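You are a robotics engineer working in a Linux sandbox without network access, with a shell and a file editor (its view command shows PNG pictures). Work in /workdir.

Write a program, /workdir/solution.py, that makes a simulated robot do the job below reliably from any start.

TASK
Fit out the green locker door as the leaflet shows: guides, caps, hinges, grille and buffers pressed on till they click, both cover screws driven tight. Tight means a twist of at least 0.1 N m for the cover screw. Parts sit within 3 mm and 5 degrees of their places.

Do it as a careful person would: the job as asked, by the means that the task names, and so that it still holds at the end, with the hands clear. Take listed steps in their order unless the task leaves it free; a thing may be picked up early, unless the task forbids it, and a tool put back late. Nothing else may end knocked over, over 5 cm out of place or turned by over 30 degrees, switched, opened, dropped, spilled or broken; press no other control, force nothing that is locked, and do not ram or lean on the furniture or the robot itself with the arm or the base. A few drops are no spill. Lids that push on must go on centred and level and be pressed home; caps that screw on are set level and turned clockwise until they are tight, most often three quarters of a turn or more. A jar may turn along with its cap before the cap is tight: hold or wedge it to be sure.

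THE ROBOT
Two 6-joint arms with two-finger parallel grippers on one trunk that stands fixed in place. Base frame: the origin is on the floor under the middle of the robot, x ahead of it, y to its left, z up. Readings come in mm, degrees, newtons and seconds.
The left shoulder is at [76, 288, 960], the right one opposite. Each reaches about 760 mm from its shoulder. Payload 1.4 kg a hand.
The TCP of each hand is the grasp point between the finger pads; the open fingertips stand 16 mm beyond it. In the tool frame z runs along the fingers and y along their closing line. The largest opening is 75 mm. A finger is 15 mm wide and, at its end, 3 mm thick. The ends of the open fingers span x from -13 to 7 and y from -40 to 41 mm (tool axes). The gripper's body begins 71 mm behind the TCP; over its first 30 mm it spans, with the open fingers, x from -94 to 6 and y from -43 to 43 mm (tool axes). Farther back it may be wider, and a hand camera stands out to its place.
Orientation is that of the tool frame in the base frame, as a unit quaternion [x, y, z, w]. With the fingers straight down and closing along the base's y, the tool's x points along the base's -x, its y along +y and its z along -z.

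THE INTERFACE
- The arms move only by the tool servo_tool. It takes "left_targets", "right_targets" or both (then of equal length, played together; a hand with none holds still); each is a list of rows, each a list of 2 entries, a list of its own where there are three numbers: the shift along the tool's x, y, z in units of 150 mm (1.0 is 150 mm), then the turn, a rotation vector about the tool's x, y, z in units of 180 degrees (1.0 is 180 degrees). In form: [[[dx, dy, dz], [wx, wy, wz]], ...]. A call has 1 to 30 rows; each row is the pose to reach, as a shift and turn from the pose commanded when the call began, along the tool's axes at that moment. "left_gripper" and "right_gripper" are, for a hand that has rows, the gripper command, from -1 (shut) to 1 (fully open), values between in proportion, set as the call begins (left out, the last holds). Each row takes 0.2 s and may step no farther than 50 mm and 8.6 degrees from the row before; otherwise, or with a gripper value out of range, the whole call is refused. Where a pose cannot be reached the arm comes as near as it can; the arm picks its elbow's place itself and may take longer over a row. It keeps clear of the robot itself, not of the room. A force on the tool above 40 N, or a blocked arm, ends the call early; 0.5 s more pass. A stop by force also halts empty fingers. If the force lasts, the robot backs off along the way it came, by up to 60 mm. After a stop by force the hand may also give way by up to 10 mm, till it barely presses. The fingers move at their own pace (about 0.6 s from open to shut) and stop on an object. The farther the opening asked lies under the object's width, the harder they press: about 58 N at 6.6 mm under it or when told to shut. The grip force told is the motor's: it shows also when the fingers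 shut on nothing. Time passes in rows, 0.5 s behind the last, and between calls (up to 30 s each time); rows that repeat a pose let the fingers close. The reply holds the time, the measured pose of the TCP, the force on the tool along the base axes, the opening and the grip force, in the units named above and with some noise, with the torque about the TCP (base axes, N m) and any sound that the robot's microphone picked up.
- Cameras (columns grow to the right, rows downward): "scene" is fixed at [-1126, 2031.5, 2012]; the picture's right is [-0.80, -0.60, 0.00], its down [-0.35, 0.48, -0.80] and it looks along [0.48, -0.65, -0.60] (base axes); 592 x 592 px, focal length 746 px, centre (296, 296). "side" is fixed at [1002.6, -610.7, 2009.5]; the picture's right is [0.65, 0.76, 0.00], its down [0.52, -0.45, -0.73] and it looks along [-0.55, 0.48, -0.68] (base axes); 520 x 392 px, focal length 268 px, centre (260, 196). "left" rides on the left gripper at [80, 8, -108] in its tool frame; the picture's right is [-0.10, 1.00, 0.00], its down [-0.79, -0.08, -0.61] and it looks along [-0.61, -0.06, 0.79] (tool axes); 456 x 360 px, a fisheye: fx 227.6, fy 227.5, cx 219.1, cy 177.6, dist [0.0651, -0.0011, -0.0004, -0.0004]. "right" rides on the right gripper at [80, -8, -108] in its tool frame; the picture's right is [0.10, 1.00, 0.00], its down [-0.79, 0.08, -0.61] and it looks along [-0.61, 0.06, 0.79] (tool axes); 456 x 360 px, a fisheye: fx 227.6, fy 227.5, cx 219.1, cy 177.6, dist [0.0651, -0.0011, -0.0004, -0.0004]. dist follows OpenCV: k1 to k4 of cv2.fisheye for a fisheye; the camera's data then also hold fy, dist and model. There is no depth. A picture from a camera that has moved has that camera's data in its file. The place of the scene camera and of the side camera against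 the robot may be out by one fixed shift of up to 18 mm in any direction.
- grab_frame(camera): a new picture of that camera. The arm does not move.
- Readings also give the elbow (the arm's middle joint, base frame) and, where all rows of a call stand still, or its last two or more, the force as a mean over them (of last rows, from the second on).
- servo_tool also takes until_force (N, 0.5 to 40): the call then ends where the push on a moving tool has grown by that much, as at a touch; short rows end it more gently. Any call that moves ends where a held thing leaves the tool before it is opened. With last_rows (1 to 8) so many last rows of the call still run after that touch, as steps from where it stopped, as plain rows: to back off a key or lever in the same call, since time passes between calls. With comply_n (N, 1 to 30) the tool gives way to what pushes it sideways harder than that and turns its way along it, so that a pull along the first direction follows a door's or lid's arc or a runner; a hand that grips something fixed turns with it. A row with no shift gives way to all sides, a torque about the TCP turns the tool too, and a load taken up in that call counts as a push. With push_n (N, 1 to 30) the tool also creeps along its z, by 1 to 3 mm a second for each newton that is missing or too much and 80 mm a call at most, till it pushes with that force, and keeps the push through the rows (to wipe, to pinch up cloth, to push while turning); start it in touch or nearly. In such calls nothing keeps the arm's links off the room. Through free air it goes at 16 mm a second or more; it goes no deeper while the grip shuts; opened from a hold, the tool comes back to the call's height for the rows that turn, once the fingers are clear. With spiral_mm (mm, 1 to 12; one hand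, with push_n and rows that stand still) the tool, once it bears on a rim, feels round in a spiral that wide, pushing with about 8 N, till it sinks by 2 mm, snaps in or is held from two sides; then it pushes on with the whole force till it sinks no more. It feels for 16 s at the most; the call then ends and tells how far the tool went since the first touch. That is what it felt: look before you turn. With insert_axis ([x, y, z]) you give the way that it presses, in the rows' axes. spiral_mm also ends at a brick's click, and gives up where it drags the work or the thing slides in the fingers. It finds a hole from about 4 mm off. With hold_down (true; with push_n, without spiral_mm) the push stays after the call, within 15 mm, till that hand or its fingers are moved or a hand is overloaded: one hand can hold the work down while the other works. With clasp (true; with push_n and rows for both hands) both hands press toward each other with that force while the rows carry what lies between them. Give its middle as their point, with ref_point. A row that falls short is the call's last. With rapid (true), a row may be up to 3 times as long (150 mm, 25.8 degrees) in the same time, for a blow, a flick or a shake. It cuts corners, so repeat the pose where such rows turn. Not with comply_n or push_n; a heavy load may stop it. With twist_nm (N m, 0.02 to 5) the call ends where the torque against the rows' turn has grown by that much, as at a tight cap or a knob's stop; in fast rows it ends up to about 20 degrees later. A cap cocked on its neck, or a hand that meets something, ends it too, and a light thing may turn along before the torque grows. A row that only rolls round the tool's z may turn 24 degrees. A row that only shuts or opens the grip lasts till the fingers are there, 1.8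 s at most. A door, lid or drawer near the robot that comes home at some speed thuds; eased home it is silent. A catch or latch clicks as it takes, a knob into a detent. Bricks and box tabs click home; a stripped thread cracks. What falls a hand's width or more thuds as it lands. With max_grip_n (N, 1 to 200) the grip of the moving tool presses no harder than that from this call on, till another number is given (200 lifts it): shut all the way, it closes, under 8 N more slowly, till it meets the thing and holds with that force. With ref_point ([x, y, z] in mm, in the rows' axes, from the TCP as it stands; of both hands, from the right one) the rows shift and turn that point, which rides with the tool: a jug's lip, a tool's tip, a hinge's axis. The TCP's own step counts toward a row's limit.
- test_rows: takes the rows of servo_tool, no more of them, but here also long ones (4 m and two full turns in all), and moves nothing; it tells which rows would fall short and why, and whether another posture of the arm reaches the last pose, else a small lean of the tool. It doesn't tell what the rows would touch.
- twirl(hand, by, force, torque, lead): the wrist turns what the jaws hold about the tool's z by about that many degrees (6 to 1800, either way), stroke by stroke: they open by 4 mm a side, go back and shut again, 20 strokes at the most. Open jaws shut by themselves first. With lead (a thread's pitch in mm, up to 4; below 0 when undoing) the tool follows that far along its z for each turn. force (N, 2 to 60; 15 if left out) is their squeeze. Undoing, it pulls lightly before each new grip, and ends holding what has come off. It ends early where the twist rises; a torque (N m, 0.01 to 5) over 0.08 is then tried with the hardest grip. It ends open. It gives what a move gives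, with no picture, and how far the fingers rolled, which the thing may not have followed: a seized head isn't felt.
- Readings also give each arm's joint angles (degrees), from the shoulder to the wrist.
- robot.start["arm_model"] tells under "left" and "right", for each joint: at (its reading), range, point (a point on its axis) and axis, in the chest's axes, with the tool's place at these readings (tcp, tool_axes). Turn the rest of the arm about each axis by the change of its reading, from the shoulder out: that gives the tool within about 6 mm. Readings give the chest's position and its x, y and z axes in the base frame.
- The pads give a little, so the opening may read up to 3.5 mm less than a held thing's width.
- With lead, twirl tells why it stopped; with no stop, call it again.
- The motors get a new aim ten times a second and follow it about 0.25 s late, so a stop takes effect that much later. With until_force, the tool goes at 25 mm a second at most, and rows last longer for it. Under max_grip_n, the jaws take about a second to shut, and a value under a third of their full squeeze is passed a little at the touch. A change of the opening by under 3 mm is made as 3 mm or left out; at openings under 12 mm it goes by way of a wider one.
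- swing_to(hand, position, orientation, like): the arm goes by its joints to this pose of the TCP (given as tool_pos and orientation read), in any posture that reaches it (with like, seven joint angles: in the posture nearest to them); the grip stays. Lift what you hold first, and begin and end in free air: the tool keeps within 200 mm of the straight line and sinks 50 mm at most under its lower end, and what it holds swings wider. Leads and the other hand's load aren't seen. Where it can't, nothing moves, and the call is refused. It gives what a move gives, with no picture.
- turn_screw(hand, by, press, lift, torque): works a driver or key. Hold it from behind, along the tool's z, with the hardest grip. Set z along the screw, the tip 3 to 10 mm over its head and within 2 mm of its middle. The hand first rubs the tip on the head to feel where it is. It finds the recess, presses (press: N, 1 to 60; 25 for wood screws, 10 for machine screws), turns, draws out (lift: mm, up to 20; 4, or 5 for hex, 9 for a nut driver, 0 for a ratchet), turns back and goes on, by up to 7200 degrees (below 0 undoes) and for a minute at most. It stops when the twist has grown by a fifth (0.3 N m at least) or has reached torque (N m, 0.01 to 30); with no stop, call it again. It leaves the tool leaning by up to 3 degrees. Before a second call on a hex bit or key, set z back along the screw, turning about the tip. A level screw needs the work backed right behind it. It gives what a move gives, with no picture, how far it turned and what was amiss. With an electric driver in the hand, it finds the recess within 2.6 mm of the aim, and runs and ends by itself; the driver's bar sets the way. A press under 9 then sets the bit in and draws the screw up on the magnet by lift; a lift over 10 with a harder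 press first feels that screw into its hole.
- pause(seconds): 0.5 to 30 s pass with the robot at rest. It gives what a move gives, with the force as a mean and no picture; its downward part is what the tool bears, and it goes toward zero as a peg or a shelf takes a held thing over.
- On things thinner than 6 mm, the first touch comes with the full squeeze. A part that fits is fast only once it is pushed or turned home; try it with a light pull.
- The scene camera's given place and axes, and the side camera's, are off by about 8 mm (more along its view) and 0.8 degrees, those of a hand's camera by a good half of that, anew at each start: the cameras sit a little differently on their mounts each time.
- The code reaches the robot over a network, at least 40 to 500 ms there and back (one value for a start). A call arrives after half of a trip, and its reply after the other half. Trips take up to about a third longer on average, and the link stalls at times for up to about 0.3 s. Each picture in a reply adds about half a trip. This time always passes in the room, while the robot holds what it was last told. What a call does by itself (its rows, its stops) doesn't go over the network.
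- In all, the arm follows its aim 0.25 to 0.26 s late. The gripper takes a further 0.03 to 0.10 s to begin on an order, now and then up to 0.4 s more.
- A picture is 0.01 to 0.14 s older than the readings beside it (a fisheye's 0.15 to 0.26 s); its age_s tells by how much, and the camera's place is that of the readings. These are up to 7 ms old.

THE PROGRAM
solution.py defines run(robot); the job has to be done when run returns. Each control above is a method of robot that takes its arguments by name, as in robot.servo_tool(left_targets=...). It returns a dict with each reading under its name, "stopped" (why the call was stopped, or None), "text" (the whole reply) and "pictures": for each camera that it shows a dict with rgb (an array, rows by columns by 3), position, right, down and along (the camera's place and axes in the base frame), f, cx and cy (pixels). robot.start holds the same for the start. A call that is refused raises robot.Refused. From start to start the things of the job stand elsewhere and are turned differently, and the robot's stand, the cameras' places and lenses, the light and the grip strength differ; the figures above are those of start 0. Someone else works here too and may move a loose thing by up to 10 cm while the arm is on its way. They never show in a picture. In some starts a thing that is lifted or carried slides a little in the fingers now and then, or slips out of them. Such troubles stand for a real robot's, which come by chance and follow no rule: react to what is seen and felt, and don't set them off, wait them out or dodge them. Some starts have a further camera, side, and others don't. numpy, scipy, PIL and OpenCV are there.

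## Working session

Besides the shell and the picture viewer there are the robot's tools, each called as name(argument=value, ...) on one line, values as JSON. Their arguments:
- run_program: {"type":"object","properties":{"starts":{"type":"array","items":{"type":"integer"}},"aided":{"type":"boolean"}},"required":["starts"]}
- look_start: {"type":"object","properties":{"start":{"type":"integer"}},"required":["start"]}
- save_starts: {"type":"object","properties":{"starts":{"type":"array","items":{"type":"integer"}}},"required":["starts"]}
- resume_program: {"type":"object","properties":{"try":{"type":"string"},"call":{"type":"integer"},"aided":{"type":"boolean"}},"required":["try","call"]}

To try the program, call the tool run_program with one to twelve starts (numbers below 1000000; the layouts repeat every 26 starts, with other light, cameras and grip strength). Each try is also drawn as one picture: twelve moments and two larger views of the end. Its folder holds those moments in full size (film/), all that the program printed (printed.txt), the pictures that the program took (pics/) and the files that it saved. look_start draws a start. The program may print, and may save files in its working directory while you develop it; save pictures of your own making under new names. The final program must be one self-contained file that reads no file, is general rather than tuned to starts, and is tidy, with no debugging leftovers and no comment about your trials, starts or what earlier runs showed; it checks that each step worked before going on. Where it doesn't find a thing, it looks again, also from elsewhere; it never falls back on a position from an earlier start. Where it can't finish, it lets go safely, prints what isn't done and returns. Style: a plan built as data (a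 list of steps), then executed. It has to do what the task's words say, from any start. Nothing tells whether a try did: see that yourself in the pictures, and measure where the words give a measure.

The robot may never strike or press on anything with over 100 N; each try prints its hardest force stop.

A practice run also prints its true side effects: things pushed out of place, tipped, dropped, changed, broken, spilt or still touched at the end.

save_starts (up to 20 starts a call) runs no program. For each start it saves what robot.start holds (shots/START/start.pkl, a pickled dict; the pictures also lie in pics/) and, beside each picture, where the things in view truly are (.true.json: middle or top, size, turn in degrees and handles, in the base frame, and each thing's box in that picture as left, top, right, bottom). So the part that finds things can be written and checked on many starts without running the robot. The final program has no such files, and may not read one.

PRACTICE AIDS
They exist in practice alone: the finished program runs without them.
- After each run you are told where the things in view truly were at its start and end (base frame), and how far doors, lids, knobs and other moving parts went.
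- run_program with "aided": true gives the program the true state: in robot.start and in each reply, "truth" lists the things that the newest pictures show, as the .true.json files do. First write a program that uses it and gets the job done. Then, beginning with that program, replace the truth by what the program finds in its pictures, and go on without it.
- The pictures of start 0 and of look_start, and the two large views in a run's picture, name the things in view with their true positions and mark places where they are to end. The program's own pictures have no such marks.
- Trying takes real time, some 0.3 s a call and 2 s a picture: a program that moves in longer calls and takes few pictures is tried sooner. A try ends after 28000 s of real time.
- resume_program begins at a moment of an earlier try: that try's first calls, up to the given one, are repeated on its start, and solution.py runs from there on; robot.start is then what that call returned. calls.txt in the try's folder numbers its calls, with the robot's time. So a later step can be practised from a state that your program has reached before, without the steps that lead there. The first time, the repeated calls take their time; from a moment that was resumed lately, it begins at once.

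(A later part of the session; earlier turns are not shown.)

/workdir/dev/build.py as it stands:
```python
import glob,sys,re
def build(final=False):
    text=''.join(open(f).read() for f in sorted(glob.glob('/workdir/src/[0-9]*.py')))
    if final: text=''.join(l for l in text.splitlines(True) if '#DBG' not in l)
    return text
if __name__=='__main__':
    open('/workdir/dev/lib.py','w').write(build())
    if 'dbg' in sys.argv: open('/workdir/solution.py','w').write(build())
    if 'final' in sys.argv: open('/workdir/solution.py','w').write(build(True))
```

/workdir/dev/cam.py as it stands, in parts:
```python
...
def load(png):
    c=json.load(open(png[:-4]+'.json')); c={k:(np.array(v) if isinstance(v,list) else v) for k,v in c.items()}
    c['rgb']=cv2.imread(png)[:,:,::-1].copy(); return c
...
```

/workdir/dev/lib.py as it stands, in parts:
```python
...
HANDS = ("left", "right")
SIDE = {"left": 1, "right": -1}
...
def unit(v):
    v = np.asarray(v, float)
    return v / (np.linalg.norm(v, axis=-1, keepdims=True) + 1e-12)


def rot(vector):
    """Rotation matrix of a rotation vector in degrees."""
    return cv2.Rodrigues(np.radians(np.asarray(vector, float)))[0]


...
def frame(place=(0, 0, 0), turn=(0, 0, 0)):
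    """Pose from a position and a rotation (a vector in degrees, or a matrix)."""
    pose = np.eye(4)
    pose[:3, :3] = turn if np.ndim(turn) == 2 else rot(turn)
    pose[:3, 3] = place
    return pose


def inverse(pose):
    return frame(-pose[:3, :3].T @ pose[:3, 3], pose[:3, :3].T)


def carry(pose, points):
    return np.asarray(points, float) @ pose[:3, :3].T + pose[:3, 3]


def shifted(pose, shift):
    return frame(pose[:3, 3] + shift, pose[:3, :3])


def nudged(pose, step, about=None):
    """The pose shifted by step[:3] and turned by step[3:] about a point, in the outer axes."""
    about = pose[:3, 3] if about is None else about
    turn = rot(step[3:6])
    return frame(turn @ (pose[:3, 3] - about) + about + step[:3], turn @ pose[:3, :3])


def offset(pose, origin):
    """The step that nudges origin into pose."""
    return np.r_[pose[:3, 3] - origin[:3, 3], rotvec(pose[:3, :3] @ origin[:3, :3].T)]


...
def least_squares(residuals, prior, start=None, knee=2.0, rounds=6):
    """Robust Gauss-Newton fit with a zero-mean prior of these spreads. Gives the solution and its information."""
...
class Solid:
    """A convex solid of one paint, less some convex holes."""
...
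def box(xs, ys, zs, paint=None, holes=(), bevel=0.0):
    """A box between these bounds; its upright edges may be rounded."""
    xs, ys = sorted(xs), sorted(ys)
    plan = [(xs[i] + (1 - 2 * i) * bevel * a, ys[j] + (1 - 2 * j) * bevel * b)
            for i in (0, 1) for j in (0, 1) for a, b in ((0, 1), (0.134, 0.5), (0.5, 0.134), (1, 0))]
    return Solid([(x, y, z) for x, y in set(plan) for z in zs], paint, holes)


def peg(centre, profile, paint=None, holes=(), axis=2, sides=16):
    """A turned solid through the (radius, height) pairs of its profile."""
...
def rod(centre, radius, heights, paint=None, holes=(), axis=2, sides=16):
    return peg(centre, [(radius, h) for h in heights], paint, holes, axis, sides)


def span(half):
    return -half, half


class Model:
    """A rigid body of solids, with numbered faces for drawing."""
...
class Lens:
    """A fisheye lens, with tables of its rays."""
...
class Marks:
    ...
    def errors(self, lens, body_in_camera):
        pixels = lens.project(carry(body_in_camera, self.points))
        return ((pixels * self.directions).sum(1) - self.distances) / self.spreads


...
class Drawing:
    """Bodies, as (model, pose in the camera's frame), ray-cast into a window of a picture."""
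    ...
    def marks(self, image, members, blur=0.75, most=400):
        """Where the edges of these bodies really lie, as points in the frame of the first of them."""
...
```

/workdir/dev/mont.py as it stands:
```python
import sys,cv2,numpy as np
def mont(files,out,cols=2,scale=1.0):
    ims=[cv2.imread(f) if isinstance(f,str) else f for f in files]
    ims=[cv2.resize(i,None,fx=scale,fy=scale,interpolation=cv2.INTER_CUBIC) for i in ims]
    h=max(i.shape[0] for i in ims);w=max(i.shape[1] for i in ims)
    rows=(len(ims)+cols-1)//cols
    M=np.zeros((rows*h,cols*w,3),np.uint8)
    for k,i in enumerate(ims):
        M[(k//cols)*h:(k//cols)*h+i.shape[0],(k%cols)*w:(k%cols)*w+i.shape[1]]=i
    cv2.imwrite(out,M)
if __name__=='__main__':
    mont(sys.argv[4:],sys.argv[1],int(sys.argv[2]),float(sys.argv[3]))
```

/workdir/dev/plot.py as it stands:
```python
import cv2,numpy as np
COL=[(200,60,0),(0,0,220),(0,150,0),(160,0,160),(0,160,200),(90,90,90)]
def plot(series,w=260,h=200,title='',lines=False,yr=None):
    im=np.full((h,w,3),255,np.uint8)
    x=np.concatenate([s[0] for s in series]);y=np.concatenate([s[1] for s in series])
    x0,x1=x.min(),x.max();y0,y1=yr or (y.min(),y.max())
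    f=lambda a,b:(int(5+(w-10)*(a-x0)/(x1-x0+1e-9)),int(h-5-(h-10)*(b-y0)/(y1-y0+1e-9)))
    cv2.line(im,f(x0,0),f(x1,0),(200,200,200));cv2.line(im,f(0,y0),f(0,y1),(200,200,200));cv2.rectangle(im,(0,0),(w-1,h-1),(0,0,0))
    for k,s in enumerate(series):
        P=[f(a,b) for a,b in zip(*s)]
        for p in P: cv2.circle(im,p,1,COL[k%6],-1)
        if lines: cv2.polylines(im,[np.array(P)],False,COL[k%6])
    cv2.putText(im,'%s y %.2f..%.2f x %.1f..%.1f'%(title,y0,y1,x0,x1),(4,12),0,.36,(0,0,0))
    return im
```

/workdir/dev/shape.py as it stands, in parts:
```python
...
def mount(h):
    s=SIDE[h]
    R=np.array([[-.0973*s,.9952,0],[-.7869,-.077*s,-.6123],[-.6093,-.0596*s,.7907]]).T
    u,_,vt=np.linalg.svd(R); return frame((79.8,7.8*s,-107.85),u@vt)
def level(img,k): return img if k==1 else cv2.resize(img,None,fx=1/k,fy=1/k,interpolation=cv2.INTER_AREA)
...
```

View /workdir/v/a.png

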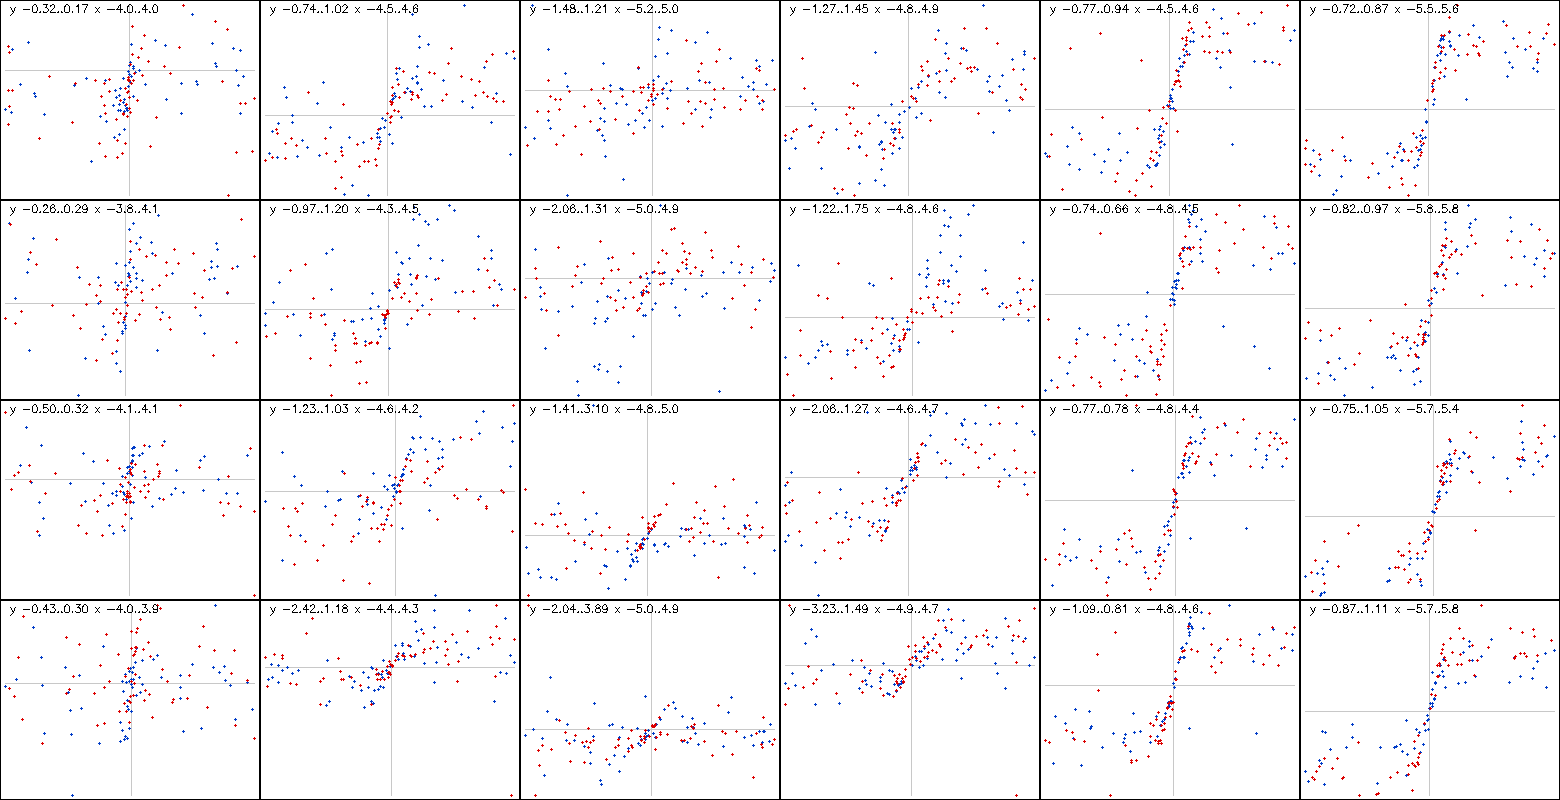

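```bash
cd /workdir/dev && cat > j2.py <<'EOF'
import pickle,glob,numpy as np,kin,sys
from scipy.spatial.transform import Rotation as Rot
from scipy.optimize import least_squares
from plot import plot
from mont import mont
np.set_printoptions(precision=2,suppress=True,linewidth=170)
ims=[]
def tau(h,a):
    T,P,A=kin.fk(h,a,True);w=[(P[2],1.2,1),((P[2]+P[3])/2,1,2),(P[3],.5,2),(P[4],.5,3),(T[:3,3]+T[:3,:3]@[-44,0,-110],1,5)]
    return np.array([sum(m*9.81e-3*np.cross(p-P[j],[0,0,-1])@A[j] for p,m,l in w if l>=j) for j in range(6)])
for k,s in enumerate((9,3,19,1)):
    M,c=pickle.load(open(f'../runs/009_start{s}/moves.pkl','rb'));S=[[] for j in range(6)]
    for h in('left','right'):
        m=[x for x in M if x[0]==h]
        Q=np.array([kin.ik(h,kin.T_(x[2][h+'_tool_pos'],Rot.from_quat(x[2][h+'_orientation']).as_matrix())) for x in m]);G=np.array([tau(h,q) for q in Q])
        def parts(x):
            Dl=kin.T_(x[:3]+[300,0,950]-kin.rot(x[3:6])@[300,0,950],kin.rot(x[3:6]))
            C=np.array([kin.ik(h,Dl@t[1]) for t in m]);Cs=C+G*x[12:18]
            return Cs,np.clip(Q[:-1],Cs[1:]-x[6:12],Cs[1:]+x[6:12])-Q[1:]
        f=lambda x:np.r_[(parts(x)[1]*[3,1.5,1,1,1,1]).ravel(),x[12:]*.05,x[:6]*.02]
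        r=least_squares(f,np.r_[np.zeros(6),np.ones(6)*.4,np.zeros(6)],loss='soft_l1',f_scale=.2,max_nfev=15)
        Cs,e=parts(r.x);print(s,h,r.x[:6],r.x[6:12],r.x[12:],'mad',np.median(np.abs(e),0))
        for j in range(6): S[j].append((np.arcsinh(Cs[1:,j]-Q[:-1,j]),(Cs-Q)[1:,j]))
        if s==9 and h=='left':
            for i in range(4,20): print(m[i][3],m[i][1][:3,3],np.array(m[i][2][h+'_tool_pos'])-m[i][1][:3,3],Cs[i]-Q[i-1],Cs[i]-Q[i])
    ims+=[plot(s) for s in S]
mont(ims,'../v/a.png',6,1)
EOF
python j2.py
```

```text
9 left [ 0.07  0.45  2.65 -0.2  -0.22 -0.04] [0.05 0.29 0.23 0.5  0.45 0.46] [ 0.    0.03  0.02 -0.14  0.75  0.  ] mad [0.03 0.12 0.27 0.2  0.08 0.07]
3 [498.16 -56.35 887.18] [ 3.14 -0.35  2.52] [  8.11  43.22 -66.98  13.31 -18.51  15.37] [ 0.06 -0.28  1.22 -0.31 -0.42  0.42]
1 [499.92 -58.49 888.27] [ 0.68  1.29 -0.77] [ 0.08  0.26  0.1  -0.19 -0.68  0.7 ] [ 0.06 -0.19  0.48 -0.39 -0.44  0.22]
1 [500.89 -66.17 880.53] [-0.49  2.87 -1.03] [-0.42  1.65 -1.12 -0.96 -0.81  0.15] [-0.01  0.31 -0.46 -0.17 -0.43  0.13]
3 [481.67 -53.8  894.53] [-1.17  1.7  -3.03] [ -0.32 -10.99  17.66  -8.32   0.19  -0.16] [-0.06 -0.2  -0.05 -0.28  0.15 -0.17]
1 [507.12 -59.8  878.29] [ 2.38 -1.7   2.51] [  0.97  10.94 -17.37   7.19  -0.25  -1.54] [ 0.11  0.15  0.26  0.58 -0.27 -0.49]
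3 [507.12 -59.8  878.29] [ 1.38 -1.2   2.11] [ 0.11  0.15  0.26  0.58 -0.27 -0.49] [ 0.1  -0.1   0.75 -0.05 -0.16 -0.4 ]
3 [491.64 -61.13 889.3 ] [-0.34  3.13 -3.7 ] [-0.76 -3.8   5.17 -0.32 -0.22  1.7 ] [-0.09 -0.05 -0.36 -0.16 -0.2   0.39]
1 [502.85 -47.59 888.72] [ 0.35  0.19 -0.42] [ 1.51 -0.35  0.26 -0.32 -0.28 -3.13] [ 0.11 -0.39  0.89 -0.54 -0.35 -0.43]
1 [497.61 -56.22 883.76] [-1.11  2.42  0.14] [-0.79  0.35  0.66 -1.12 -0.34  1.77] [ 0.02  0.24 -0.09 -0.56 -0.18  0.56]
3 [499.5  -53.91 887.64] [-1.5   1.41 -3.04] [ 0.2  -0.33  0.14 -0.58  0.21  0.53] [ 0.03 -0.13 -0.1  -0.32  0.08  0.35]
3 [499.5  -53.91 887.64] [-1.4   1.31 -2.84] [ 0.03 -0.14 -0.1  -0.32  0.08  0.35] [ 0.03  0.03 -0.41 -0.05  0.11  0.39]
1 [497.47 -56.2  887.06] [ 1.63 -0.2   2.74] [-0.24  1.54 -3.32  2.11  0.11  1.03] [-0.01  0.8  -0.92  0.97  0.08  0.51]
1 [498.63 -57.38 887.58] [ 2.27 -0.22  2.32] [ 0.09  1.39 -2.06  1.34 -0.24  0.99] [ 0.01  0.38 -0.17  0.53 -0.07  0.58]
1 [503.26 -58.35 885.68] [ 2.14 -0.45  2.82] [ 0.18  2.48 -3.74  2.01 -0.1   0.15] [ 0.05  0.17  0.38  0.19 -0.24 -0.01]
3 [503.48 -60.4  888.84] [-0.38  2.9  -4.14] [ 0.01 -2.18  4.62 -3.31 -0.42  1.06] [-0.   -0.66  0.83 -1.04 -0.43  0.48]
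3 [503.48 -60.4  888.84] [-0.38  2.9  -4.04] [-0.   -0.66  0.83 -1.04 -0.43  0.48] [-0.   -0.66  0.86 -1.07 -0.43  0.48]
9 right [-0.62  0.16 -0.74 -0.17  0.11 -0.05] [0.04 0.3  0.08 0.42 0.53 0.49] [ 0.    0.   -0.01 -0.13 -0.03  0.  ] mad [0.05 0.08 0.18 0.14 0.14 0.09]
3 left [-0.8   0.    2.18 -0.16 -0.39  0.03] [0.07 0.33 0.23 0.53 0.38 0.56] [ 0.    0.03 -0.02  0.09  0.23  0.  ] mad [0.05 0.16 0.25 0.21 0.09 0.12]
3 right [ 0.28  0.19 -0.27  0.01  0.13 -0.11] [0.03 0.29 0.2  0.33 0.42 0.4 ] [-0.   -0.   -0.    0.17  0.32  0.  ] mad [0.05 0.11 0.2  0.16 0.08 0.1 ]
19 left [-0.43  0.52  1.85  0.03  0.07  0.03] [-0.04  0.3   0.24  0.79  0.41  0.54] [-0.    0.    0.04 -0.44  0.24  0.  ] mad [0.07 0.11 0.24 0.17 0.07 0.05]
19 right [-0.47  0.02  2.37  0.02 -0.05  0.05] [0.03 0.29 0.2  0.62 0.46 0.51] [ 0.    0.03  0.01 -0.22  0.28  0.  ] mad [0.06 0.09 0.18 0.17 0.07 0.1 ]
1 left [ 0.49  0.03  1.41 -0.13 -0.22 -0.07] [0.04 0.27 0.21 0.43 0.46 0.44] [ 0.    0.01  0.06 -0.26  0.44  0.  ] mad [0.07 0.13 0.28 0.19 0.07 0.1 ]
1 right [ 0.01  0.01 -0.45  0.03  0.02  0.05] [-0.03  0.23  0.17  0.52  0.43  0.64] [ 0.   -0.01  0.04  0.02  0.29  0.  ] mad [0.09 0.12 0.2  0.19 0.07 0.08]
```

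```bash
cd /workdir && cat dev/shape.json | python -c "
import json,sys
d=json.load(sys.stdin)
for k in('finger','palm','board','grille','driver'): print(k,d[k])" && cat > src/20_models.py <<'EOF'


# ---------------------------------------------------------------- the kit and the hand
# All measures are in mm. The kit's frame lies on the board under the middle of the door, with x toward
# the hinges and z up. A part's frame lies at its foot and is parallel to the kit's when it is fitted.

BOTH = (1, -1)
TABLE = -12.0
FLOOR = 2.0
LOCK = -55.0


def dot(centre, radius, height):
    return rod(centre, radius, (height - 0.3, height + 1), "black", sides=12)


def stud(centre, radius, height, paint="pin", foot=1.0):
    return peg(centre, [(radius, foot), (radius, height - 1.6), (radius - 1, height)], paint, sides=12)


def collar(x, y, length, width):
    inside = box((x - length + 1.9, x + length - 1.9), (y - width + 1.9, y + width - 1.9), (FLOOR, 12))
    return box((x - length, x + length), (y - width, y + width), (1, 7), "green", [inside])


def door_side(s):
    notch = box((LOCK - 15 * s - 7, LOCK - 15 * s + 7), (160 * s, 180 * s), (14, 30))
    return [box((110 * s, 108.5 * s), span(170), (0, 19), "green"),
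            box(span(110), (170 * s, 168.5 * s), (0, 19), "green", [notch]),
            rod((LOCK, 68 * s), 6, (1, 31), "pin"),
            peg((LOCK, 68 * s), [(6, 31), (4.8, 34)], "steel", [dot((LOCK, 68 * s), 3, 34)]),
            collar(LOCK - 15 * s, 135 * s, 15.4, 10.4),
            stud((LOCK + 15 * s, 40 * s), 2.5, 15), stud((-92, 103 * s), 3, 13), stud((22, 142 * s), 3, 17),
            stud((77, 92 * s), 2.5, 11), stud((77, 124 * s), 2.5, 11)]


def board_side(s):
    return [box((-120, -111), (146 * s, 171 * s), (0, 7.5), "brown"),
            box((-120, -87), (171 * s, 180 * s), (0, 7.5), "brown"),
            box((86, 114), (171 * s, 180 * s), (0, 7.5), "brown"),
            box((5 + 55 * s - 4.3, 5 + 55 * s + 4.3), (334, 406), (0, 12), "brown"),
            rod((-149, -247 + 25 * s), 7.5, (0, 12), "brown", [rod((-149, -247 + 25 * s), 3.2, (1, 30), sides=12)])]


DOOR = Model(box(span(110), span(170), (0, FLOOR), "green"), collar(77, 0, 19.6, 42.6),
             box((65, 89), span(33), (1, FLOOR + 0.3), "black"), *door_side(1), *door_side(-1))
BOARD = Model(box((-200, 141), span(429), (TABLE, 0), "wood"), *board_side(1), *board_side(-1),
              box((-82, -48), (208, 242), (0, 6.5), "brown", [rod((-65, 225), 8.5, (0.2, 30))]),
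              box((-196, -182), (326, 422), (0, 0.3), "paper"))

SHAPES = {
    "lock case": Model(box(span(25), span(50), (0, 10), "steel", bevel=3.5, holes=[
        dot((15, 40), 3, 10), dot((-15, -40), 3, 10), rod((0, 0), 8, (-1, 11), "shade"),
        rod((0, 22), 8.2, (-1, 11), "shade"), box(span(4.6), (22, 40.8), (-1, 11), "shade"),
        box(span(20), (-34, -18), (2, 11))])),
    "barrel": Model(rod((0, 0), 7.6, (0, 25.4), "brass"), box(span(4), (0, 18.5), (0, 25.4), "brass"),
                    rod((0, 0), 5.5, (20, 25.7), "steel"), box(span(0.5), span(4), (20, 25.9), "black")),
    "follower": Model(rod((0, 0), 7.5, (0, 10.5), "brass"), box(span(21), span(7), (10.5, 13.5), "brass", bevel=5),
                      box(span(4), span(4), (13.5, 27.5), "slate"),
                      *[stud((15 * s, 0), 2.5, 24.5, "brass", 13.5) for s in BOTH]),
    "dead bolt": Model(box(span(19), span(7), (0, 12), "slate"), box((2.6, 15.5), span(5), (12, 24), "slate")),
    "rod guide": Model(Solid([(a * (13 - c), b * (7.8 - c), z) for a in BOTH for b in BOTH
                              for c, z in ((1.2, 0), (0, 1.2), (0, 25.6))],
                             "white", [box(span(5.6), span(20), (14.6, 40))])),
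    "latch rod": Model(rod((0, 0), 7.2, (0, 4), "steel", [rod((0, 0), 2.9, (-1, 6), "shade", sides=12)]),
                       Solid([(s * x, y, z) for s in BOTH for x, y in ((5, 4), (5, 171), (2, 177.6)) for z in (0, 4)],
                             "steel")),
    "lock cover": Model(box(span(28), span(76.5), (0, 33), "green", [
        box(span(26), span(90), (-1, 31)), *[rod((0, 68 * s), 3.7, (20, 40), "shade", sides=12) for s in BOTH]])),
    "cover screw": Model(peg((0, 0), [(2, 0), (3, 1), (3, 14)], "steel", sides=12),
                         peg((0, 0), [(5.5, 14), (5.5, 17), (4.5, 18)], "steel")),
    "grille": Model(box(span(17), span(40), (0, 16), "cream"),
                    *[box((x - 1.3, x + 1.3), span(33.5), (10, 16.2), "black") for x in (-10.2, -3.4, 3.4, 10.2)]),
    "hinge": Model(box((-10.5, 16), span(26), (0, 2.5), "steel", [dot((0, 16 * s), 3, 2.5) for s in BOTH], bevel=2),
                   box((13.3, 16), span(26), (0, 19.5), "steel"), rod((19.5, 14.5), 6.3, span(26), "steel", axis=1),
                   rod((19.5, 14.5), 3, span(29), "slate", axis=1, sides=12)),
    "stiffener": Model(box(span(20), span(154), (0, 1.8), "steel",
                           [rod((0, 142 * s), 3.5, (-1, 5), "shade", sides=12) for s in BOTH]),
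                       box(span(12.8), span(126.5), (1.8, 15.7), "steel",
                           [box(span(11.4), span(200), (2.1, 14.3), "shade")])),
    "push cap": Model(peg((0, 0), [(8, 0), (8, 15.8), (5, 18.8)], "rubber", [rod((0, 0), 3.4, (-1, 12), "black", sides=12)])),
    "buffer": Model(peg((0, 0), [(7, 0), (7, 19.8), (5, 22)], "red", [rod((0, 0), 3.4, (-1, 12), "black", sides=12)])),
    "screwdriver": Model(peg((0, 0), [(10, -83), (13.5, -78), (13.5, -14), (9, -8)], "amber", axis=0),
                         peg((0, 0), [(9, -8), (12.5, 0), (12.5, 11), (8, 16)], "amber", axis=0),
                         rod((0, 0), 3, (16, 84), "steel", axis=0, sides=12)),
}

TIP = 14.7
FINGER_SECTIONS = [(TIP, -5.5, 0.0, 2.4, 2.4), (-11.2, -29.3, 0.6, 6.9, 4.0), (-29.5, -46.5, 1.8, 14.3, 6.0),
                   (-52.5, -60.0, 3.2, 23.6, 20.0), (-61.8, -60.0, 3.2, 23.6, 23.6)]


def finger(s, rack):
    """A finger at no opening, from its sections (z, back, inside, outside at the front and at the back)."""
    cuts = [[(x, s * y, z) for x, y in ((6.3, inner), (6.3, outer), (back, inner), (back, rear))]
            for z, back, inner, outer, rear in FINGER_SECTIONS]
    solids = [Solid(a + b, "hand") for a, b in itertools.pairwise(cuts)]
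    if rack:
        solids += [box((-60, 6.3), (3.2 * s, 23.5 * s), (-67.9, -61.8), "hand"),
                   box((-14, 6.3), (-34.9 * s, 5 * s), (-67.9, -63.2), "hand")]
    return Model(*solids)


def palm(s):
    return Model(box((-88, -4), (-38 * s, 45 * s), (-80, -68.5), "hand"), box((-80, 5), span(25), (-80, -77), "hand"),
                 rod((-44, 0), 27, (-150, -80), "hand"))


GRIPPERS = {hand: (palm(side), finger(1, side == 1), finger(-1, side == -1)) for hand, side in SIDE.items()}


def gripper_bodies(hand, pose, gap):
    return [(model, pose @ frame((0, s * gap / 2, 0))) for model, s in zip(GRIPPERS[hand], (0, 1, -1))]
EOF
cat > src/40_kinematics.py <<'EOF'


# ---------------------------------------------------------------- arm kinematics

JOINT_POINTS = np.array([[60, 0, 0], [80, 0, 0], [80, 0, 264], [325, 0, 324], [325, 0, 250], [325, 0, 250.0]])
JOINT_AXES = np.array([Z, Y, Y, Y, X, Z])
JOINT_LOW = np.array([-148, -88, -88, -178, -88, -118.0])
JOINT_HIGH = np.array([148, 118, 85, -2, 88, 118.0])
UPPER_ARM, FOREARM, WRIST = 264.0, np.hypot(245, 60), 74.0
DOWN = np.diag([-1.0, 1, -1])


def shoulder(hand):
    return np.array([0, 300.0 * SIDE[hand], 960])


def joint_angles(hand, reading):
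    """The six joint angles of the model, from the seven that are read."""
    q, s = reading[f"{hand}_joint angles"], SIDE[hand]
    return np.array([-s * q[0], q[1], q[3] - 90, q[4] - 90, s * (q[5] - 90), s * q[6]])


def forward(hand, joints):
    """The tool's pose in the base frame, with a point on each joint's axis and its direction."""
    pose, points, axes = frame(shoulder(hand)), [], []
    for point, axis, angle in zip(JOINT_POINTS, JOINT_AXES, joints):
        points.append(carry(pose, point))
        axes.append(pose[:3, :3] @ axis)
        turn = rot(axis * angle)
        pose = pose @ frame(point - turn @ point, turn)
    return pose @ frame((281, 0, 83.7), DOWN), np.array(points), np.array(axes)


def solve(hand, poses):
    """Joint angles for one or many tool poses, and how far inside the arm's range they lie (degrees; below 0: outside)."""
    turn = poses[..., :3, :3] @ DOWN
    wrist = poses[..., :3, 3] + poses[..., :3, :3] @ [-44, 0, -166.3] - shoulder(hand) - 60 * X
    heading = np.arctan2(wrist[..., 1], wrist[..., 0])
    c, s = np.cos(heading)[..., None], np.sin(heading)[..., None]
    ahead, aside = c * turn[..., 0, :] + s * turn[..., 1, :], c * turn[..., 1, :] - s * turn[..., 0, :]
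    pitch = np.arctan2(ahead[..., 2], turn[..., 2, 2])
    out = np.hypot(wrist[..., 0], wrist[..., 1]) - 20 + WRIST * np.sin(pitch)
    up = wrist[..., 2] + WRIST * np.cos(pitch)
    cosine = (out ** 2 + up ** 2 - UPPER_ARM ** 2 - FOREARM ** 2) / (2 * UPPER_ARM * FOREARM)
    bend = np.arccos(np.clip(cosine, -1, 1))
    lift = np.arctan2(out, up) - np.arctan2(FOREARM * np.sin(bend), UPPER_ARM + FOREARM * np.cos(bend))
    elbow = bend - np.arctan2(245, 60)
    joints = np.degrees(np.stack([heading, lift, elbow, pitch - lift - elbow, np.arcsin(np.clip(-aside[..., 2], -1, 1)),
                                  np.arctan2(aside[..., 0], aside[..., 1])], -1))
    stretch = (UPPER_ARM + FOREARM - np.hypot(out, up)) / 2
    return joints, np.minimum(np.minimum(joints - JOINT_LOW, JOINT_HIGH - joints).min(-1), stretch)


def gravity_torques(tool, points, axes):
    """Rough torques (N m) of the arm's own weight at its joints."""
    masses = ((points[2], 1.2, 1), ((points[2] + points[3]) / 2, 1.0, 2), (points[3], 0.5, 2), (points[4], 0.5, 3),
              (carry(tool, (-44, 0, -110)), 1.0, 5))
    return sum(9.81e-3 * mass * (np.cross(place - points, -Z) * axes).sum(1) * (np.arange(6) <= link)
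               for place, mass, link in masses)


def leaning(yaw, pitch):
    """The tool's orientation when it points down but for a lean by pitch toward the heading yaw."""
    return rot(yaw * Z) @ rot(-pitch * Y) @ DOWN
EOF
cd dev && python build.py && cat > l1.py <<'EOF'
import os; os.environ['OMP_NUM_THREADS']=os.environ['OPENBLAS_NUM_THREADS']='1'
import sys,pickle,time
from lib import *
from shape import P,overlay,level,mount
from scipy.spatial.transform import Rotation as Rot
from mont import mont
np.set_printoptions(precision=2,suppress=True,linewidth=170)
def campose(c):
    u,_,vt=np.linalg.svd(np.array([c['right'],c['down'],c['along']]).T); return frame(c['position'],u@vt)
def work(s):
    L=pickle.load(open(f'../runs/009_start{s}/log.pkl','rb'));_,c=pickle.load(open(f'../runs/009_start{s}/moves.pkl','rb'))
    out={}
    for h in HANDS:
        V=[P(img=p['pictures'][h]['rgb'].astype(np.float32),q=joint_angles(h,r),gap=r[h+'_finger_gap'],tool=frame(r[h+'_tool_pos'],Rot.from_quat(r[h+'_orientation']).as_matrix())) for r,p in L if h in p['pictures']]
        lens=Lens([p for r,p in L if h in p['pictures']][0]['pictures'][h])
        x=np.zeros(6);m0=nudged(mount(h),np.array([0,0,0,0,.6,0]))
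        for sc in(4,4,2,2,1,1):
            ms=[]
            for v in V[::4]:
                m=Drawing(lens,gripper_bodies(h,inverse(nudged(m0,x)),v.gap),((80,130),(390,285)),sc,2).marks(level(v.img,sc),[1,2]);m.points=m.points+[0,v.gap/2,0];ms.append(m)
            x,_=least_squares(lambda x:np.concatenate([m.errors(lens,inverse(nudged(m0,x))) for m in ms])/5,[3.5,3.5,3.5,.3,.3,.3],x)
        mt=nudged(m0,x);hand=gripper_bodies(h,inverse(mt),V[0].gap)
        def fit(v,dq,levels,prior):
            T0=shifted(forward(h,v.q+dq)[0],-c);x=np.zeros(6)
            for sc in levels:
                C=inverse(nudged(T0,x)@mt)
                m=Drawing(lens,[(DOOR,C),(BOARD,C)]+hand,((0,0),(456,280)),sc,2).marks(level(v.img,sc),[0,1])
                f=lambda x:m.errors(lens,inverse(nudged(T0,x)@mt))/2
                x,I=least_squares(f,prior,x)
            return nudged(T0,x),I,np.mean(np.abs(f(x))<.7)
        dq=np.zeros(6)
        for rnd in range(2):
            R=[fit(v,dq,(8,8,8,4,4,4,2,2,1) if rnd==0 else (4,4,2,2,1,1),[6,6,6,3,3,3] if rnd==0 else [4,4,4,1,1,1]) for v in V]
            dq,_=least_squares(lambda dq:np.concatenate([offset(shifted(r[0],c),forward(h,v.q+dq)[0])/[2,2,2,.5,.5,.5] for v,r in zip(V,R)]),[3]*6,dq)
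        print(s,h,'mount',x,'dq',dq,'good',np.array([r[2] for r in R]).round(1),flush=True)
        out[h]=[(v.q,v.tool,shifted(r[0],c),r[1],r[2]) for v,r in zip(V,R)]
    return out
import multiprocessing as mp
t=time.time()
with mp.get_context('fork').Pool(2) as p: pickle.dump(p.map(work,(9,3,19,1)),open('l1.pkl','wb'))
print(time.time()-t)
EOF
python l1.py
```

```text
finger {'x0': 6.3, 'x1': -6.28, 'z0': 16.0, 't0': 2.32, 'i0': -0.05, 'kz': -11.23, 'kb': -29.28, 'kt': 6.9, 'kt2': 4.0, 'i1': 0.6, 'mz': -29.54, 'mb': -46.52, 'mt': 14.26, 'mt2': 6.0, 'i2': 1.85, 'bz': -52.53, 'bb': -60.0, 'bt': 23.57, 'bt2': 20.0, 'i3': 3.21, 'ez': -61.78, 'et': 23.64, 'ez2': -67.94, 'et2': 23.39, 'eb': -60.0, 'cb': -14.0, 'cl': 34.93, 'cz': -63.18}
palm {'x0': -88.0, 'x1': -4.57, 'wa': 37.77, 'wb': 45.4, 'z0': -80.0, 'z1': -67.75, 'x2': 5.0, 'w2': 26.0, 'w3': 24.0, 'z2': -82.0, 'z3': -79.0, 'r': 27.0}
board {'x0': -199.78, 'x1': 140.85, 'y0': -428.95, 'y1': 429.03, 'a0': 119.48, 'a1': 110.86, 'b0': 145.89, 'b1': 171.0, 'b2': 179.79, 'bh': 7.44, 'c1': 86.77, 'e0': 85.77, 'e1': 113.79, 'r0': -49.86, 'r1': 60.77, 'rw': 4.32, 'ry0': 334.67, 'ry1': 406.35, 'rh': 11.87, 'hx': -148.77, 'hy0': -221.83, 'hy1': -271.87, 'hr': 7.73, 'hr2': 3.22, 'hh': 12.2, 'fx': -65.0, 'fy': 224.89, 'fw': 17.11, 'fh': 6.49, 'fr': 8.91, 'lx0': -196.2, 'lx1': -182.15, 'ly0': 326.35, 'ly1': 421.92}
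grille {'w': 17.96, 'l': 40.08, 'h': 16.98, 's': 6.92, 'sw': 1.37, 'sl': 33.7}
driver {'r': 14.01, 'x0': -85.59, 'x1': -8.06, 'rn': 9.35, 'r2': 12.65, 'x2': 15.99, 'sr': 4.64, 'x3': 83.24}
3 left mount [ 4.99 -1.84  0.3   0.43 -0.51  0.21] dq [ 0.65  0.09 -0.17  0.99 -0.6   2.25] good [0.5 0.6 0.5 0.7 0.7 0.7 0.7 0.7 0.5 0.5 0.7 0.5 0.6 0.5 0.5 0.6 0.5 0.5 0.6 0.7 0.4 0.6 0.6 0.7 0.5 0.5 0.6 0.5 0.7 0.7 0.6]
9 left mount [-5.48  2.19  6.31 -0.08 -0.22  0.45] dq [-0.41 -0.5   1.01 -0.62  1.42  1.35] good [0.5 0.7 0.5 0.7 0.6 0.7 0.5 0.6 0.5 0.5 0.5 0.4 0.5 0.5 0.4 0.5 0.5 0.5 0.5 0.6 0.6 0.5 0.7 0.5 0.6 0.5 0.6 0.6 0.5 0.6 0.6]
3 right mount [ 1.91 -0.93 -7.6  -0.19 -0.22 -0.25] dq [-0.48 -0.01 -0.    0.69 -0.35 -2.18] good [0.5 0.6 0.4 0.6 0.5 0.5 0.5 0.5 0.5 0.7 0.6 0.5 0.5 0.6 0.7 0.6 0.6 0.6 0.5 0.6 0.6 0.5 0.7 0.4 0.6 0.6 0.6 0.6 0.7 0.6 0.6]
9 right mount [-6.   -4.95 -0.24 -0.34 -0.02 -0.72] dq [-0.48  1.38 -1.97  2.67 -0.15  1.33] good [0.5 0.5 0.5 0.5 0.6 0.5 0.6 0.6 0.6 0.6 0.6 0.6 0.6 0.6 0.5 0.5 0.5 0.4 0.6 0.5 0.6 0.6 0.5 0.6 0.5 0.5 0.5 0.4 0.5 0.5 0.6]
19 left mount [-5.48 -4.19  4.16 -1.16 -0.22 -0.37] dq [-0.05 -0.89  2.27 -3.16 -0.77 -1.02] good [0.6 0.5 0.6 0.4 0.5 0.4 0.5 0.5 0.6 0.5 0.5 0.5 0.6 0.6 0.4 0.5 0.4 0.5 0.5 0.5 0.6 0.5 0.4 0.3 0.6 0.6 0.6 0.6 0.4 0.5 0.6]
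1 left mount [ 4.34  2.05 -3.5   0.45 -0.46 -0.14] dq [-0.13 -0.82  1.4  -1.17  0.43  0.33] good [0.5 0.6 0.4 0.7 0.7 0.7 0.7 0.7 0.7 0.7 0.5 0.5 0.5 0.5 0.5 0.6 0.5 0.6 0.7 0.6 0.7 0.6 0.4 0.7 0.5 0.6 0.6 0.5 0.6 0.5 0.6]
19 right mount [-12.39  -0.82   8.65  -0.4   -0.18  -0.21] dq [ 0.15  2.83 -4.28  5.26 -2.86 -2.89] good [0.4 0.7 0.4 0.7 0.4 0.4 0.4 0.5 0.5 0.4 0.5 0.6 0.4 0.6 0.7 0.6 0.6 0.6 0.6 0.6 0.5 0.5 0.4 0.5 0.6 0.6 0.5 0.6 0.4 0.5 0.6]
1 right mount [-3.75 -0.08  1.13 -0.21 -0.14 -0.46] dq [ 1.28 -3.17  4.82 -5.1  -2.31 -3.72] good [0.5 0.6 0.7 0.6 0.5 0.4 0.4 0.5 0.5 0.6 0.4 0.5 0.5 0.5 0.6 0.6 0.6 0.6 0.6 0.6 0.5 0.5 0.5 0.5 0.5 0.5 0.5 0.5 0.3 0.5 0.6]
42.4878294467926
```

```bash
cd /workdir/dev && cat > l2.py <<'EOF'
import pickle
from lib import *
from plot import plot
from mont import mont
np.set_printoptions(precision=2,suppress=True,linewidth=170)
R=pickle.load(open('l1.pkl','rb'))
def jac(T,P,A): return np.r_[np.radians(np.cross(A,T[:3,3]-P)).T,A.T]
def rigid(T,at,Rm):
    return np.block([[Rm,np.radians(np.cross(Rm.T,T[:3,3]-at)).T],[np.zeros((3,3)),Rm]])
def feats(h,q,qp,sets):
    T,P,A=forward(h,q);J=jac(T,P,A);g=gravity_torques(T,P,A);F={}
    F['off']=(J,[2.]*6);F['mount']=(rigid(T,T[:3,3],T[:3,:3]),[1.5]*3+[.4]*3);F['base']=(rigid(T,shoulder(h),np.eye(3)),[2]*3+[.3]*3)
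    F['grav']=((J*g)[:,1:5],[.3,.3,1,1]);F['gsign']=((J*np.tanh(g/.1))[:,3:],[.5]*3);F['back']=(J*np.tanh((q-qp)/.3),[.3]*6)
    F['scale']=(J*(q-[0,30,0,-50,0,0])/57,[1.]*6);F['cyc']=(np.c_[J*np.sin(np.radians(q)),J*np.cos(np.radians(q))],[1.]*12)
    F['cyc2']=(np.c_[J*np.sin(np.radians(2*q)),J*np.cos(np.radians(2*q))],[.4]*12)
    F['len']=(np.r_[np.array([unit(P[2]-P[1]),unit(P[3]-P[2])]).T,np.zeros((3,2))],[1.5,1.5])
    return np.concatenate([F[s][0] for s in sets],1),np.concatenate([F[s][1] for s in sets])
if __name__=='__main__':
  for sets in(['off'],['off','mount','base'],*[['off','mount','base',e] for e in('grav','gsign','back','scale','cyc','cyc2','len')],['off','mount','base','grav','back'],['off','mount','base','grav','back','gsign'],['off','mount','base','grav','back','cyc','gsign']):
    E=[];TH=[]
    for o in R:
        for h,V in o.items():
            G=[];e=[];W=[]
            for k,(q,tool,T,I,good) in enumerate(V):
                qq=solve(h,tool)[0];qq=q
                g,pr=feats(h,q,V[k-1][0],sets);G.append(g);e.append(offset(T,forward(h,q)[0]));W.append(np.linalg.inv(np.linalg.inv(I)+np.diag([.4,.4,.4,.15,.15,.15])**2))
            H=sum(g.T@w@g for g,w in zip(G,W))+np.diag(pr**-2.);b=sum(g.T@w@x for g,w,x in zip(G,W,e));TH.append(np.linalg.solve(H,b))
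            E+=[x-g@np.linalg.solve(H-g.T@w@g,b-g.T@w@x) for g,w,x in zip(G,W,e)]
    print(sets[3:],np.median(np.abs(E),0)*1.48,np.percentile(np.abs(E),95,axis=0))
    if sets[3:]==['grav','back']: print(np.array(TH)[:,6:])
EOF
python l2.py
```

```text
[] [1.66 2.26 2.12 0.4  0.51 0.27] [3.6  4.04 3.92 0.76 1.13 0.59]
[] [0.88 1.43 0.96 0.16 0.23 0.2 ] [2.49 2.6  2.29 0.4  0.64 0.47]
['grav'] [0.9  1.35 0.96 0.17 0.23 0.2 ] [2.39 2.4  2.34 0.36 0.64 0.48]
['gsign'] [0.97 1.35 0.96 0.16 0.22 0.21] [2.54 2.56 2.3  0.39 0.64 0.45]
['back'] [0.96 1.17 0.9  0.18 0.23 0.19] [2.52 2.52 2.35 0.37 0.63 0.44]
['scale'] [0.95 1.35 0.97 0.16 0.24 0.2 ] [2.39 2.5  2.22 0.39 0.62 0.47]
['cyc'] [0.98 1.34 0.96 0.17 0.26 0.23] [2.18 2.44 2.3  0.37 0.63 0.51]
['cyc2'] [1.   1.41 0.96 0.18 0.27 0.24] [2.13 2.51 2.35 0.38 0.61 0.52]
['len'] [0.91 1.36 0.99 0.15 0.23 0.2 ] [2.59 2.54 2.26 0.4  0.66 0.47]
['grav', 'back'] [0.94 1.23 0.94 0.16 0.24 0.2 ] [2.45 2.55 2.38 0.36 0.62 0.44]
[[ 0.74  0.16 -1.17 -0.16 -0.43 -0.06 -1.27 -0.55 -0.48  0.44 -0.47 -0.02  0.03  0.11  0.37  1.2  -0.07 -0.02  0.03  0.04 -0.05 -0.04]
 [ 0.49  0.33 -3.11  0.39 -0.66 -0.05  9.56 -0.24 -3.72 -0.34 -0.49 -0.01  0.03 -0.03  0.21  0.96 -0.   -0.03 -0.02  0.01 -0.04 -0.04]
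 [ 0.44 -0.02 -0.8  -0.16 -0.44 -0.09  3.03  0.77 -0.86  0.47 -0.37  0.03  0.02  0.12  0.36  0.72 -0.03 -0.01  0.01 -0.03 -0.14 -0.09]
 [-0.1  -0.61 -3.12  0.   -0.65  0.13  2.96 -1.37 -2.4  -0.35 -1.13 -0.04  0.01  0.22  0.01  0.25 -0.04 -0.03  0.01 -0.03 -0.11 -0.02]
 [-1.63 -0.43  1.38  1.03 -0.57  0.05 -5.81  0.37 -1.84  0.45 -0.47  0.01  0.01  0.14 -0.06  0.37 -0.08 -0.04 -0.01 -0.04 -0.06 -0.15]
 [ 2.14 -0.75  1.64 -0.23 -0.57  0.16  9.29  0.69 -4.17  0.21 -0.32  0.03  0.06 -0.61  1.31  0.33  0.01 -0.09 -0.07 -0.06 -0.05 -0.08]
 [ 0.57  0.13 -2.26 -0.11 -0.36 -0.01 -2.84 -1.05 -2.16  0.06 -1.2  -0.02  0.05  0.    0.28  0.62 -0.07 -0.03  0.01  0.02 -0.06 -0.01]
 [ 0.26 -0.69 -0.73  0.38 -0.86  0.17 -8.65 -1.01  3.64  0.02 -0.5  -0.01 -0.    0.6  -0.54  0.68 -0.03  0.02  0.03 -0.08 -0.05 -0.03]]
['grav', 'back', 'gsign'] [1.02 1.25 0.95 0.17 0.24 0.2 ] [2.63 2.79 2.46 0.37 0.6  0.43]
['grav', 'back', 'cyc', 'gsign'] [1.   1.27 0.93 0.19 0.24 0.2 ] [2.43 2.57 2.34 0.38 0.65 0.48]
```

```bash
cd /workdir/dev && cat > l3.py <<'EOF'
from l2 import *
def run(sets,scale={},show=False):
    E=[];TH=[];Z=[]
    for o in R:
        for h,V in o.items():
            G=[];e=[];W=[]
            for k,(q,tool,T,I,good) in enumerate(V):
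                fs=[feats(h,q,V[k-1][0],[s]) for s in sets];g=np.concatenate([f[0] for f in fs],1);pr=np.concatenate([f[1]*scale.get(s,1) for f,s in zip(fs,sets)])
                G.append(g);e.append(offset(T,forward(h,q)[0]));W.append(np.linalg.inv(np.linalg.inv(I)+np.diag([.3,.3,.3,.1,.1,.1])**2))
            H=sum(g.T@w@g for g,w in zip(G,W))+np.diag(pr**-2.);b=sum(g.T@w@x for g,w,x in zip(G,W,e));TH.append(np.linalg.solve(H,b))
            r=[x-g@np.linalg.solve(H-g.T@w@g,b-g.T@w@x) for g,w,x in zip(G,W,e)];E+=r
            Z+=[v[2][:3,:3].T@x[:3] for v,x in zip(V,r)]
            if show and len(TH)==2:
                for v,x in zip(V,r): print(v[0].round(0),x,np.sqrt(np.diag(np.linalg.inv(v[3])))[:3])
    print(sets,np.median(np.abs(E),0)*1.48,np.percentile(np.abs(E),95,axis=0),np.median(np.abs(Z),0)*1.48)
    return np.array(TH)
print(run(['off','mount','base'],dict(base=5,mount=3),True))
run(['off','mount','base','grav'],dict(base=5,mount=3))
run(['off','mount','base','grav','len','scale','cyc','back'],dict(base=5,mount=3,len=3))
EOF
python l3.py
```

```text
[ 17.   7.  27. -59.   2.   4.] [ 1.27  1.34  1.48 -0.03  0.16  0.22] [0.19 0.13 0.29]
[ 30.  40.  -7. -59.  -3.   5.] [-0.44  0.02 -0.14  0.21  0.05 -0.01] [0.08 0.06 0.06]
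[ 46.  59. -40. -21.   5. -18.] [ 0.44  0.14  0.89 -0.34  0.04  0.41] [0.08 0.15 0.13]
[ 21.  30.   4. -42.  -7. -13.] [ 2.    1.02 -2.42  0.31 -0.51  0.12] [0.13 0.1  0.24]
[ 39.  41. -10. -58. -30. -33.] [ 0.25 -0.47 -0.04  0.05  0.2   0.11] [0.13 0.14 0.07]
[ 38.  39.  -8. -60. -31. -33.] [ 0.41  1.73  0.39 -0.12  0.45 -0.07] [0.16 0.16 0.07]
[ 39.  41. -10. -58. -31. -34.] [-0.91  1.13 -0.9  -0.01  0.19  0.04] [0.13 0.14 0.07]
[ 38.  41. -10. -62. -30. -31.] [-0.07 -0.11 -0.52  0.1   0.13  0.22] [0.11 0.12 0.06]
[ 14.  53. -36. -22.   1.  13.] [-0.19 -1.74 -0.08 -0.13 -0.14 -0.16] [0.18 0.06 0.12]
[ 17.  40. -18. -26.   1.  28.] [-0.09 -1.81 -0.21 -0.1  -0.05 -0.11] [0.18 0.08 0.15]
[ 10.  58. -36. -14.   5. -52.] [-0.29  1.73 -0.23 -0.15 -0.23  0.18] [0.13 0.1  0.09]
[ 18.  24.   3. -28.   5.  54.] [-1.63 -1.27 -0.72  0.06 -0.37 -0.24] [0.27 0.12 0.25]
[ 45.  31.   5. -67.   6.  18.] [-1.03 -0.2   0.48  0.21  0.02  0.28] [0.07 0.16 0.11]
[  21.   45.  -18.  -22.  -13. -100.] [-0.02  0.96 -0.01  0.05 -0.19  0.13] [0.09 0.09 0.06]
[ 12.  29.   5. -65.   1.   5.] [-0.64  0.27 -0.58  0.05  0.02  0.02] [0.17 0.08 0.13]
[ 12.  29.   4. -65.   2.   6.] [-0.11 -1.91 -0.34  0.11 -0.08 -0.24] [0.18 0.08 0.14]
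[ 11.  30.   2. -64.   2.   6.] [-0.36  1.6   0.4   0.15 -0.15  0.25] [0.18 0.08 0.15]
[ 12.  29.   4. -65.   2.   6.] [-0.88  1.96  1.4  -0.08 -0.29 -0.02] [0.24 0.12 0.18]
[  9.  52. -31. -24.   7. -58.] [-0.54  2.05  0.22 -0.38  0.1   0.15] [0.18 0.1  0.1 ]
[ 30.   9.  42. -84.   5.   9.] [ 0.71  0.37  0.29  0.    0.13 -0.23] [0.09 0.09 0.15]
[  40.   58.  -41.  -18.   -2. -101.] [ 0.66 -2.47 -0.21 -0.07  0.03  0.  ] [0.08 0.1  0.11]
[ 19.  38.  -5. -31.   1. -76.] [-1.24 -0.29 -0.6  -0.26  0.02 -0.09] [0.09 0.12 0.09]
[ 19.  10.  38. -62.  32.  62.] [-0.76  1.88  1.51 -0.16 -0.18  0.17] [0.11 0.11 0.15]
[ 48.  36. -15. -34.  -3. -27.] [ 0.05 -1.12 -0.03  0.12 -0.3  -0.08] [0.09 0.18 0.12]
[ 24.  52. -37. -39.  24.  36.] [ 1.23 -2.14  0.65 -0.37  0.28 -0.22] [0.2  0.14 0.14]
[ 22.  51. -32. -44.  25.  35.] [ 0.16 -0.56 -0.12  0.06 -0.08 -0.2 ] [0.16 0.12 0.11]
[ 24.  52. -38. -38.  24.  37.] [ 0.65 -0.8   0.76 -0.1   0.03 -0.14] [0.2  0.14 0.14]
[ 24.  52. -36. -40.  25.  36.] [ 0.96 -1.61 -0.23 -0.16  0.13 -0.11] [0.2  0.14 0.14]
[ 35.  32.  -2. -32. -13. -84.] [-0.58 -1.15 -0.36  0.29  0.08 -0.1 ] [0.08 0.15 0.12]
[ 11.  53. -26. -18.   2. -38.] [ 0.51 -1.39 -0.11  0.04 -0.42 -0.16] [0.11 0.08 0.09]
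[ 12.  44. -17. -47.  38.  56.] [-1.03  2.78 -0.52  0.06  0.    0.1 ] [0.12 0.11 0.08]
['off', 'mount', 'base'] [0.9  1.43 0.96 0.17 0.22 0.2 ] [2.44 2.55 2.28 0.4  0.64 0.48] [1.09 1.19 1.01]
[[-0.05  0.61  0.04 -0.47  0.58  0.98  0.68 -0.1  -2.71 -0.08 -0.25 -0.35 -2.34 -0.27 -0.37  0.42 -0.62 -0.04]
 [-0.09  0.65 -0.4   2.51  0.53  0.68  0.48  0.04 -4.74  0.38 -0.54 -0.25  9.13 -0.37 -4.33 -0.38 -0.44 -0.06]
 [ 0.34  0.34  0.17  0.75 -1.31  1.85  0.53 -0.41 -3.   -0.06 -0.25 -0.64  2.72  1.3  -1.24  0.45 -0.51  0.22]
 [-0.1   1.35  0.12  0.62  0.39 -1.94 -0.26 -0.22 -4.68  0.03 -0.59  0.71  2.48 -1.46 -4.29 -0.22 -1.41 -0.09]
 [ 0.06  0.81  0.11 -1.65 -0.58 -0.62 -1.53 -0.39  1.33  1.07 -0.52  0.24 -6.08  0.45 -2.07  0.24 -0.91  0.04]
 [ 0.39  1.43 -1.77  4.84 -3.38 -2.37  1.38  0.1  -0.97 -0.26 -0.37  0.85 10.19  0.92 -2.62  0.23 -0.35  0.24]
 [ 0.31  1.27  0.83 -1.66 -0.42 -0.04  0.56  0.12 -3.49 -0.06 -0.22  0.01 -4.09 -1.41 -0.29  0.04 -1.37  0.14]
 [ 0.4  -0.44  1.71 -4.03 -1.32 -2.43  0.47 -0.03 -2.1   0.33 -0.86  0.88 -9.37 -0.83  0.69  0.04 -0.58  0.21]]
['off', 'mount', 'base', 'grav'] [0.93 1.31 1.   0.16 0.22 0.19] [2.28 2.49 2.33 0.36 0.63 0.48] [1.06 1.08 0.97]
['off', 'mount', 'base', 'grav', 'len', 'scale', 'cyc', 'back'] [1.03 1.28 0.98 0.18 0.22 0.2 ] [2.29 2.4  2.34 0.37 0.6  0.48] [1.03 1.21 1.09]
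```

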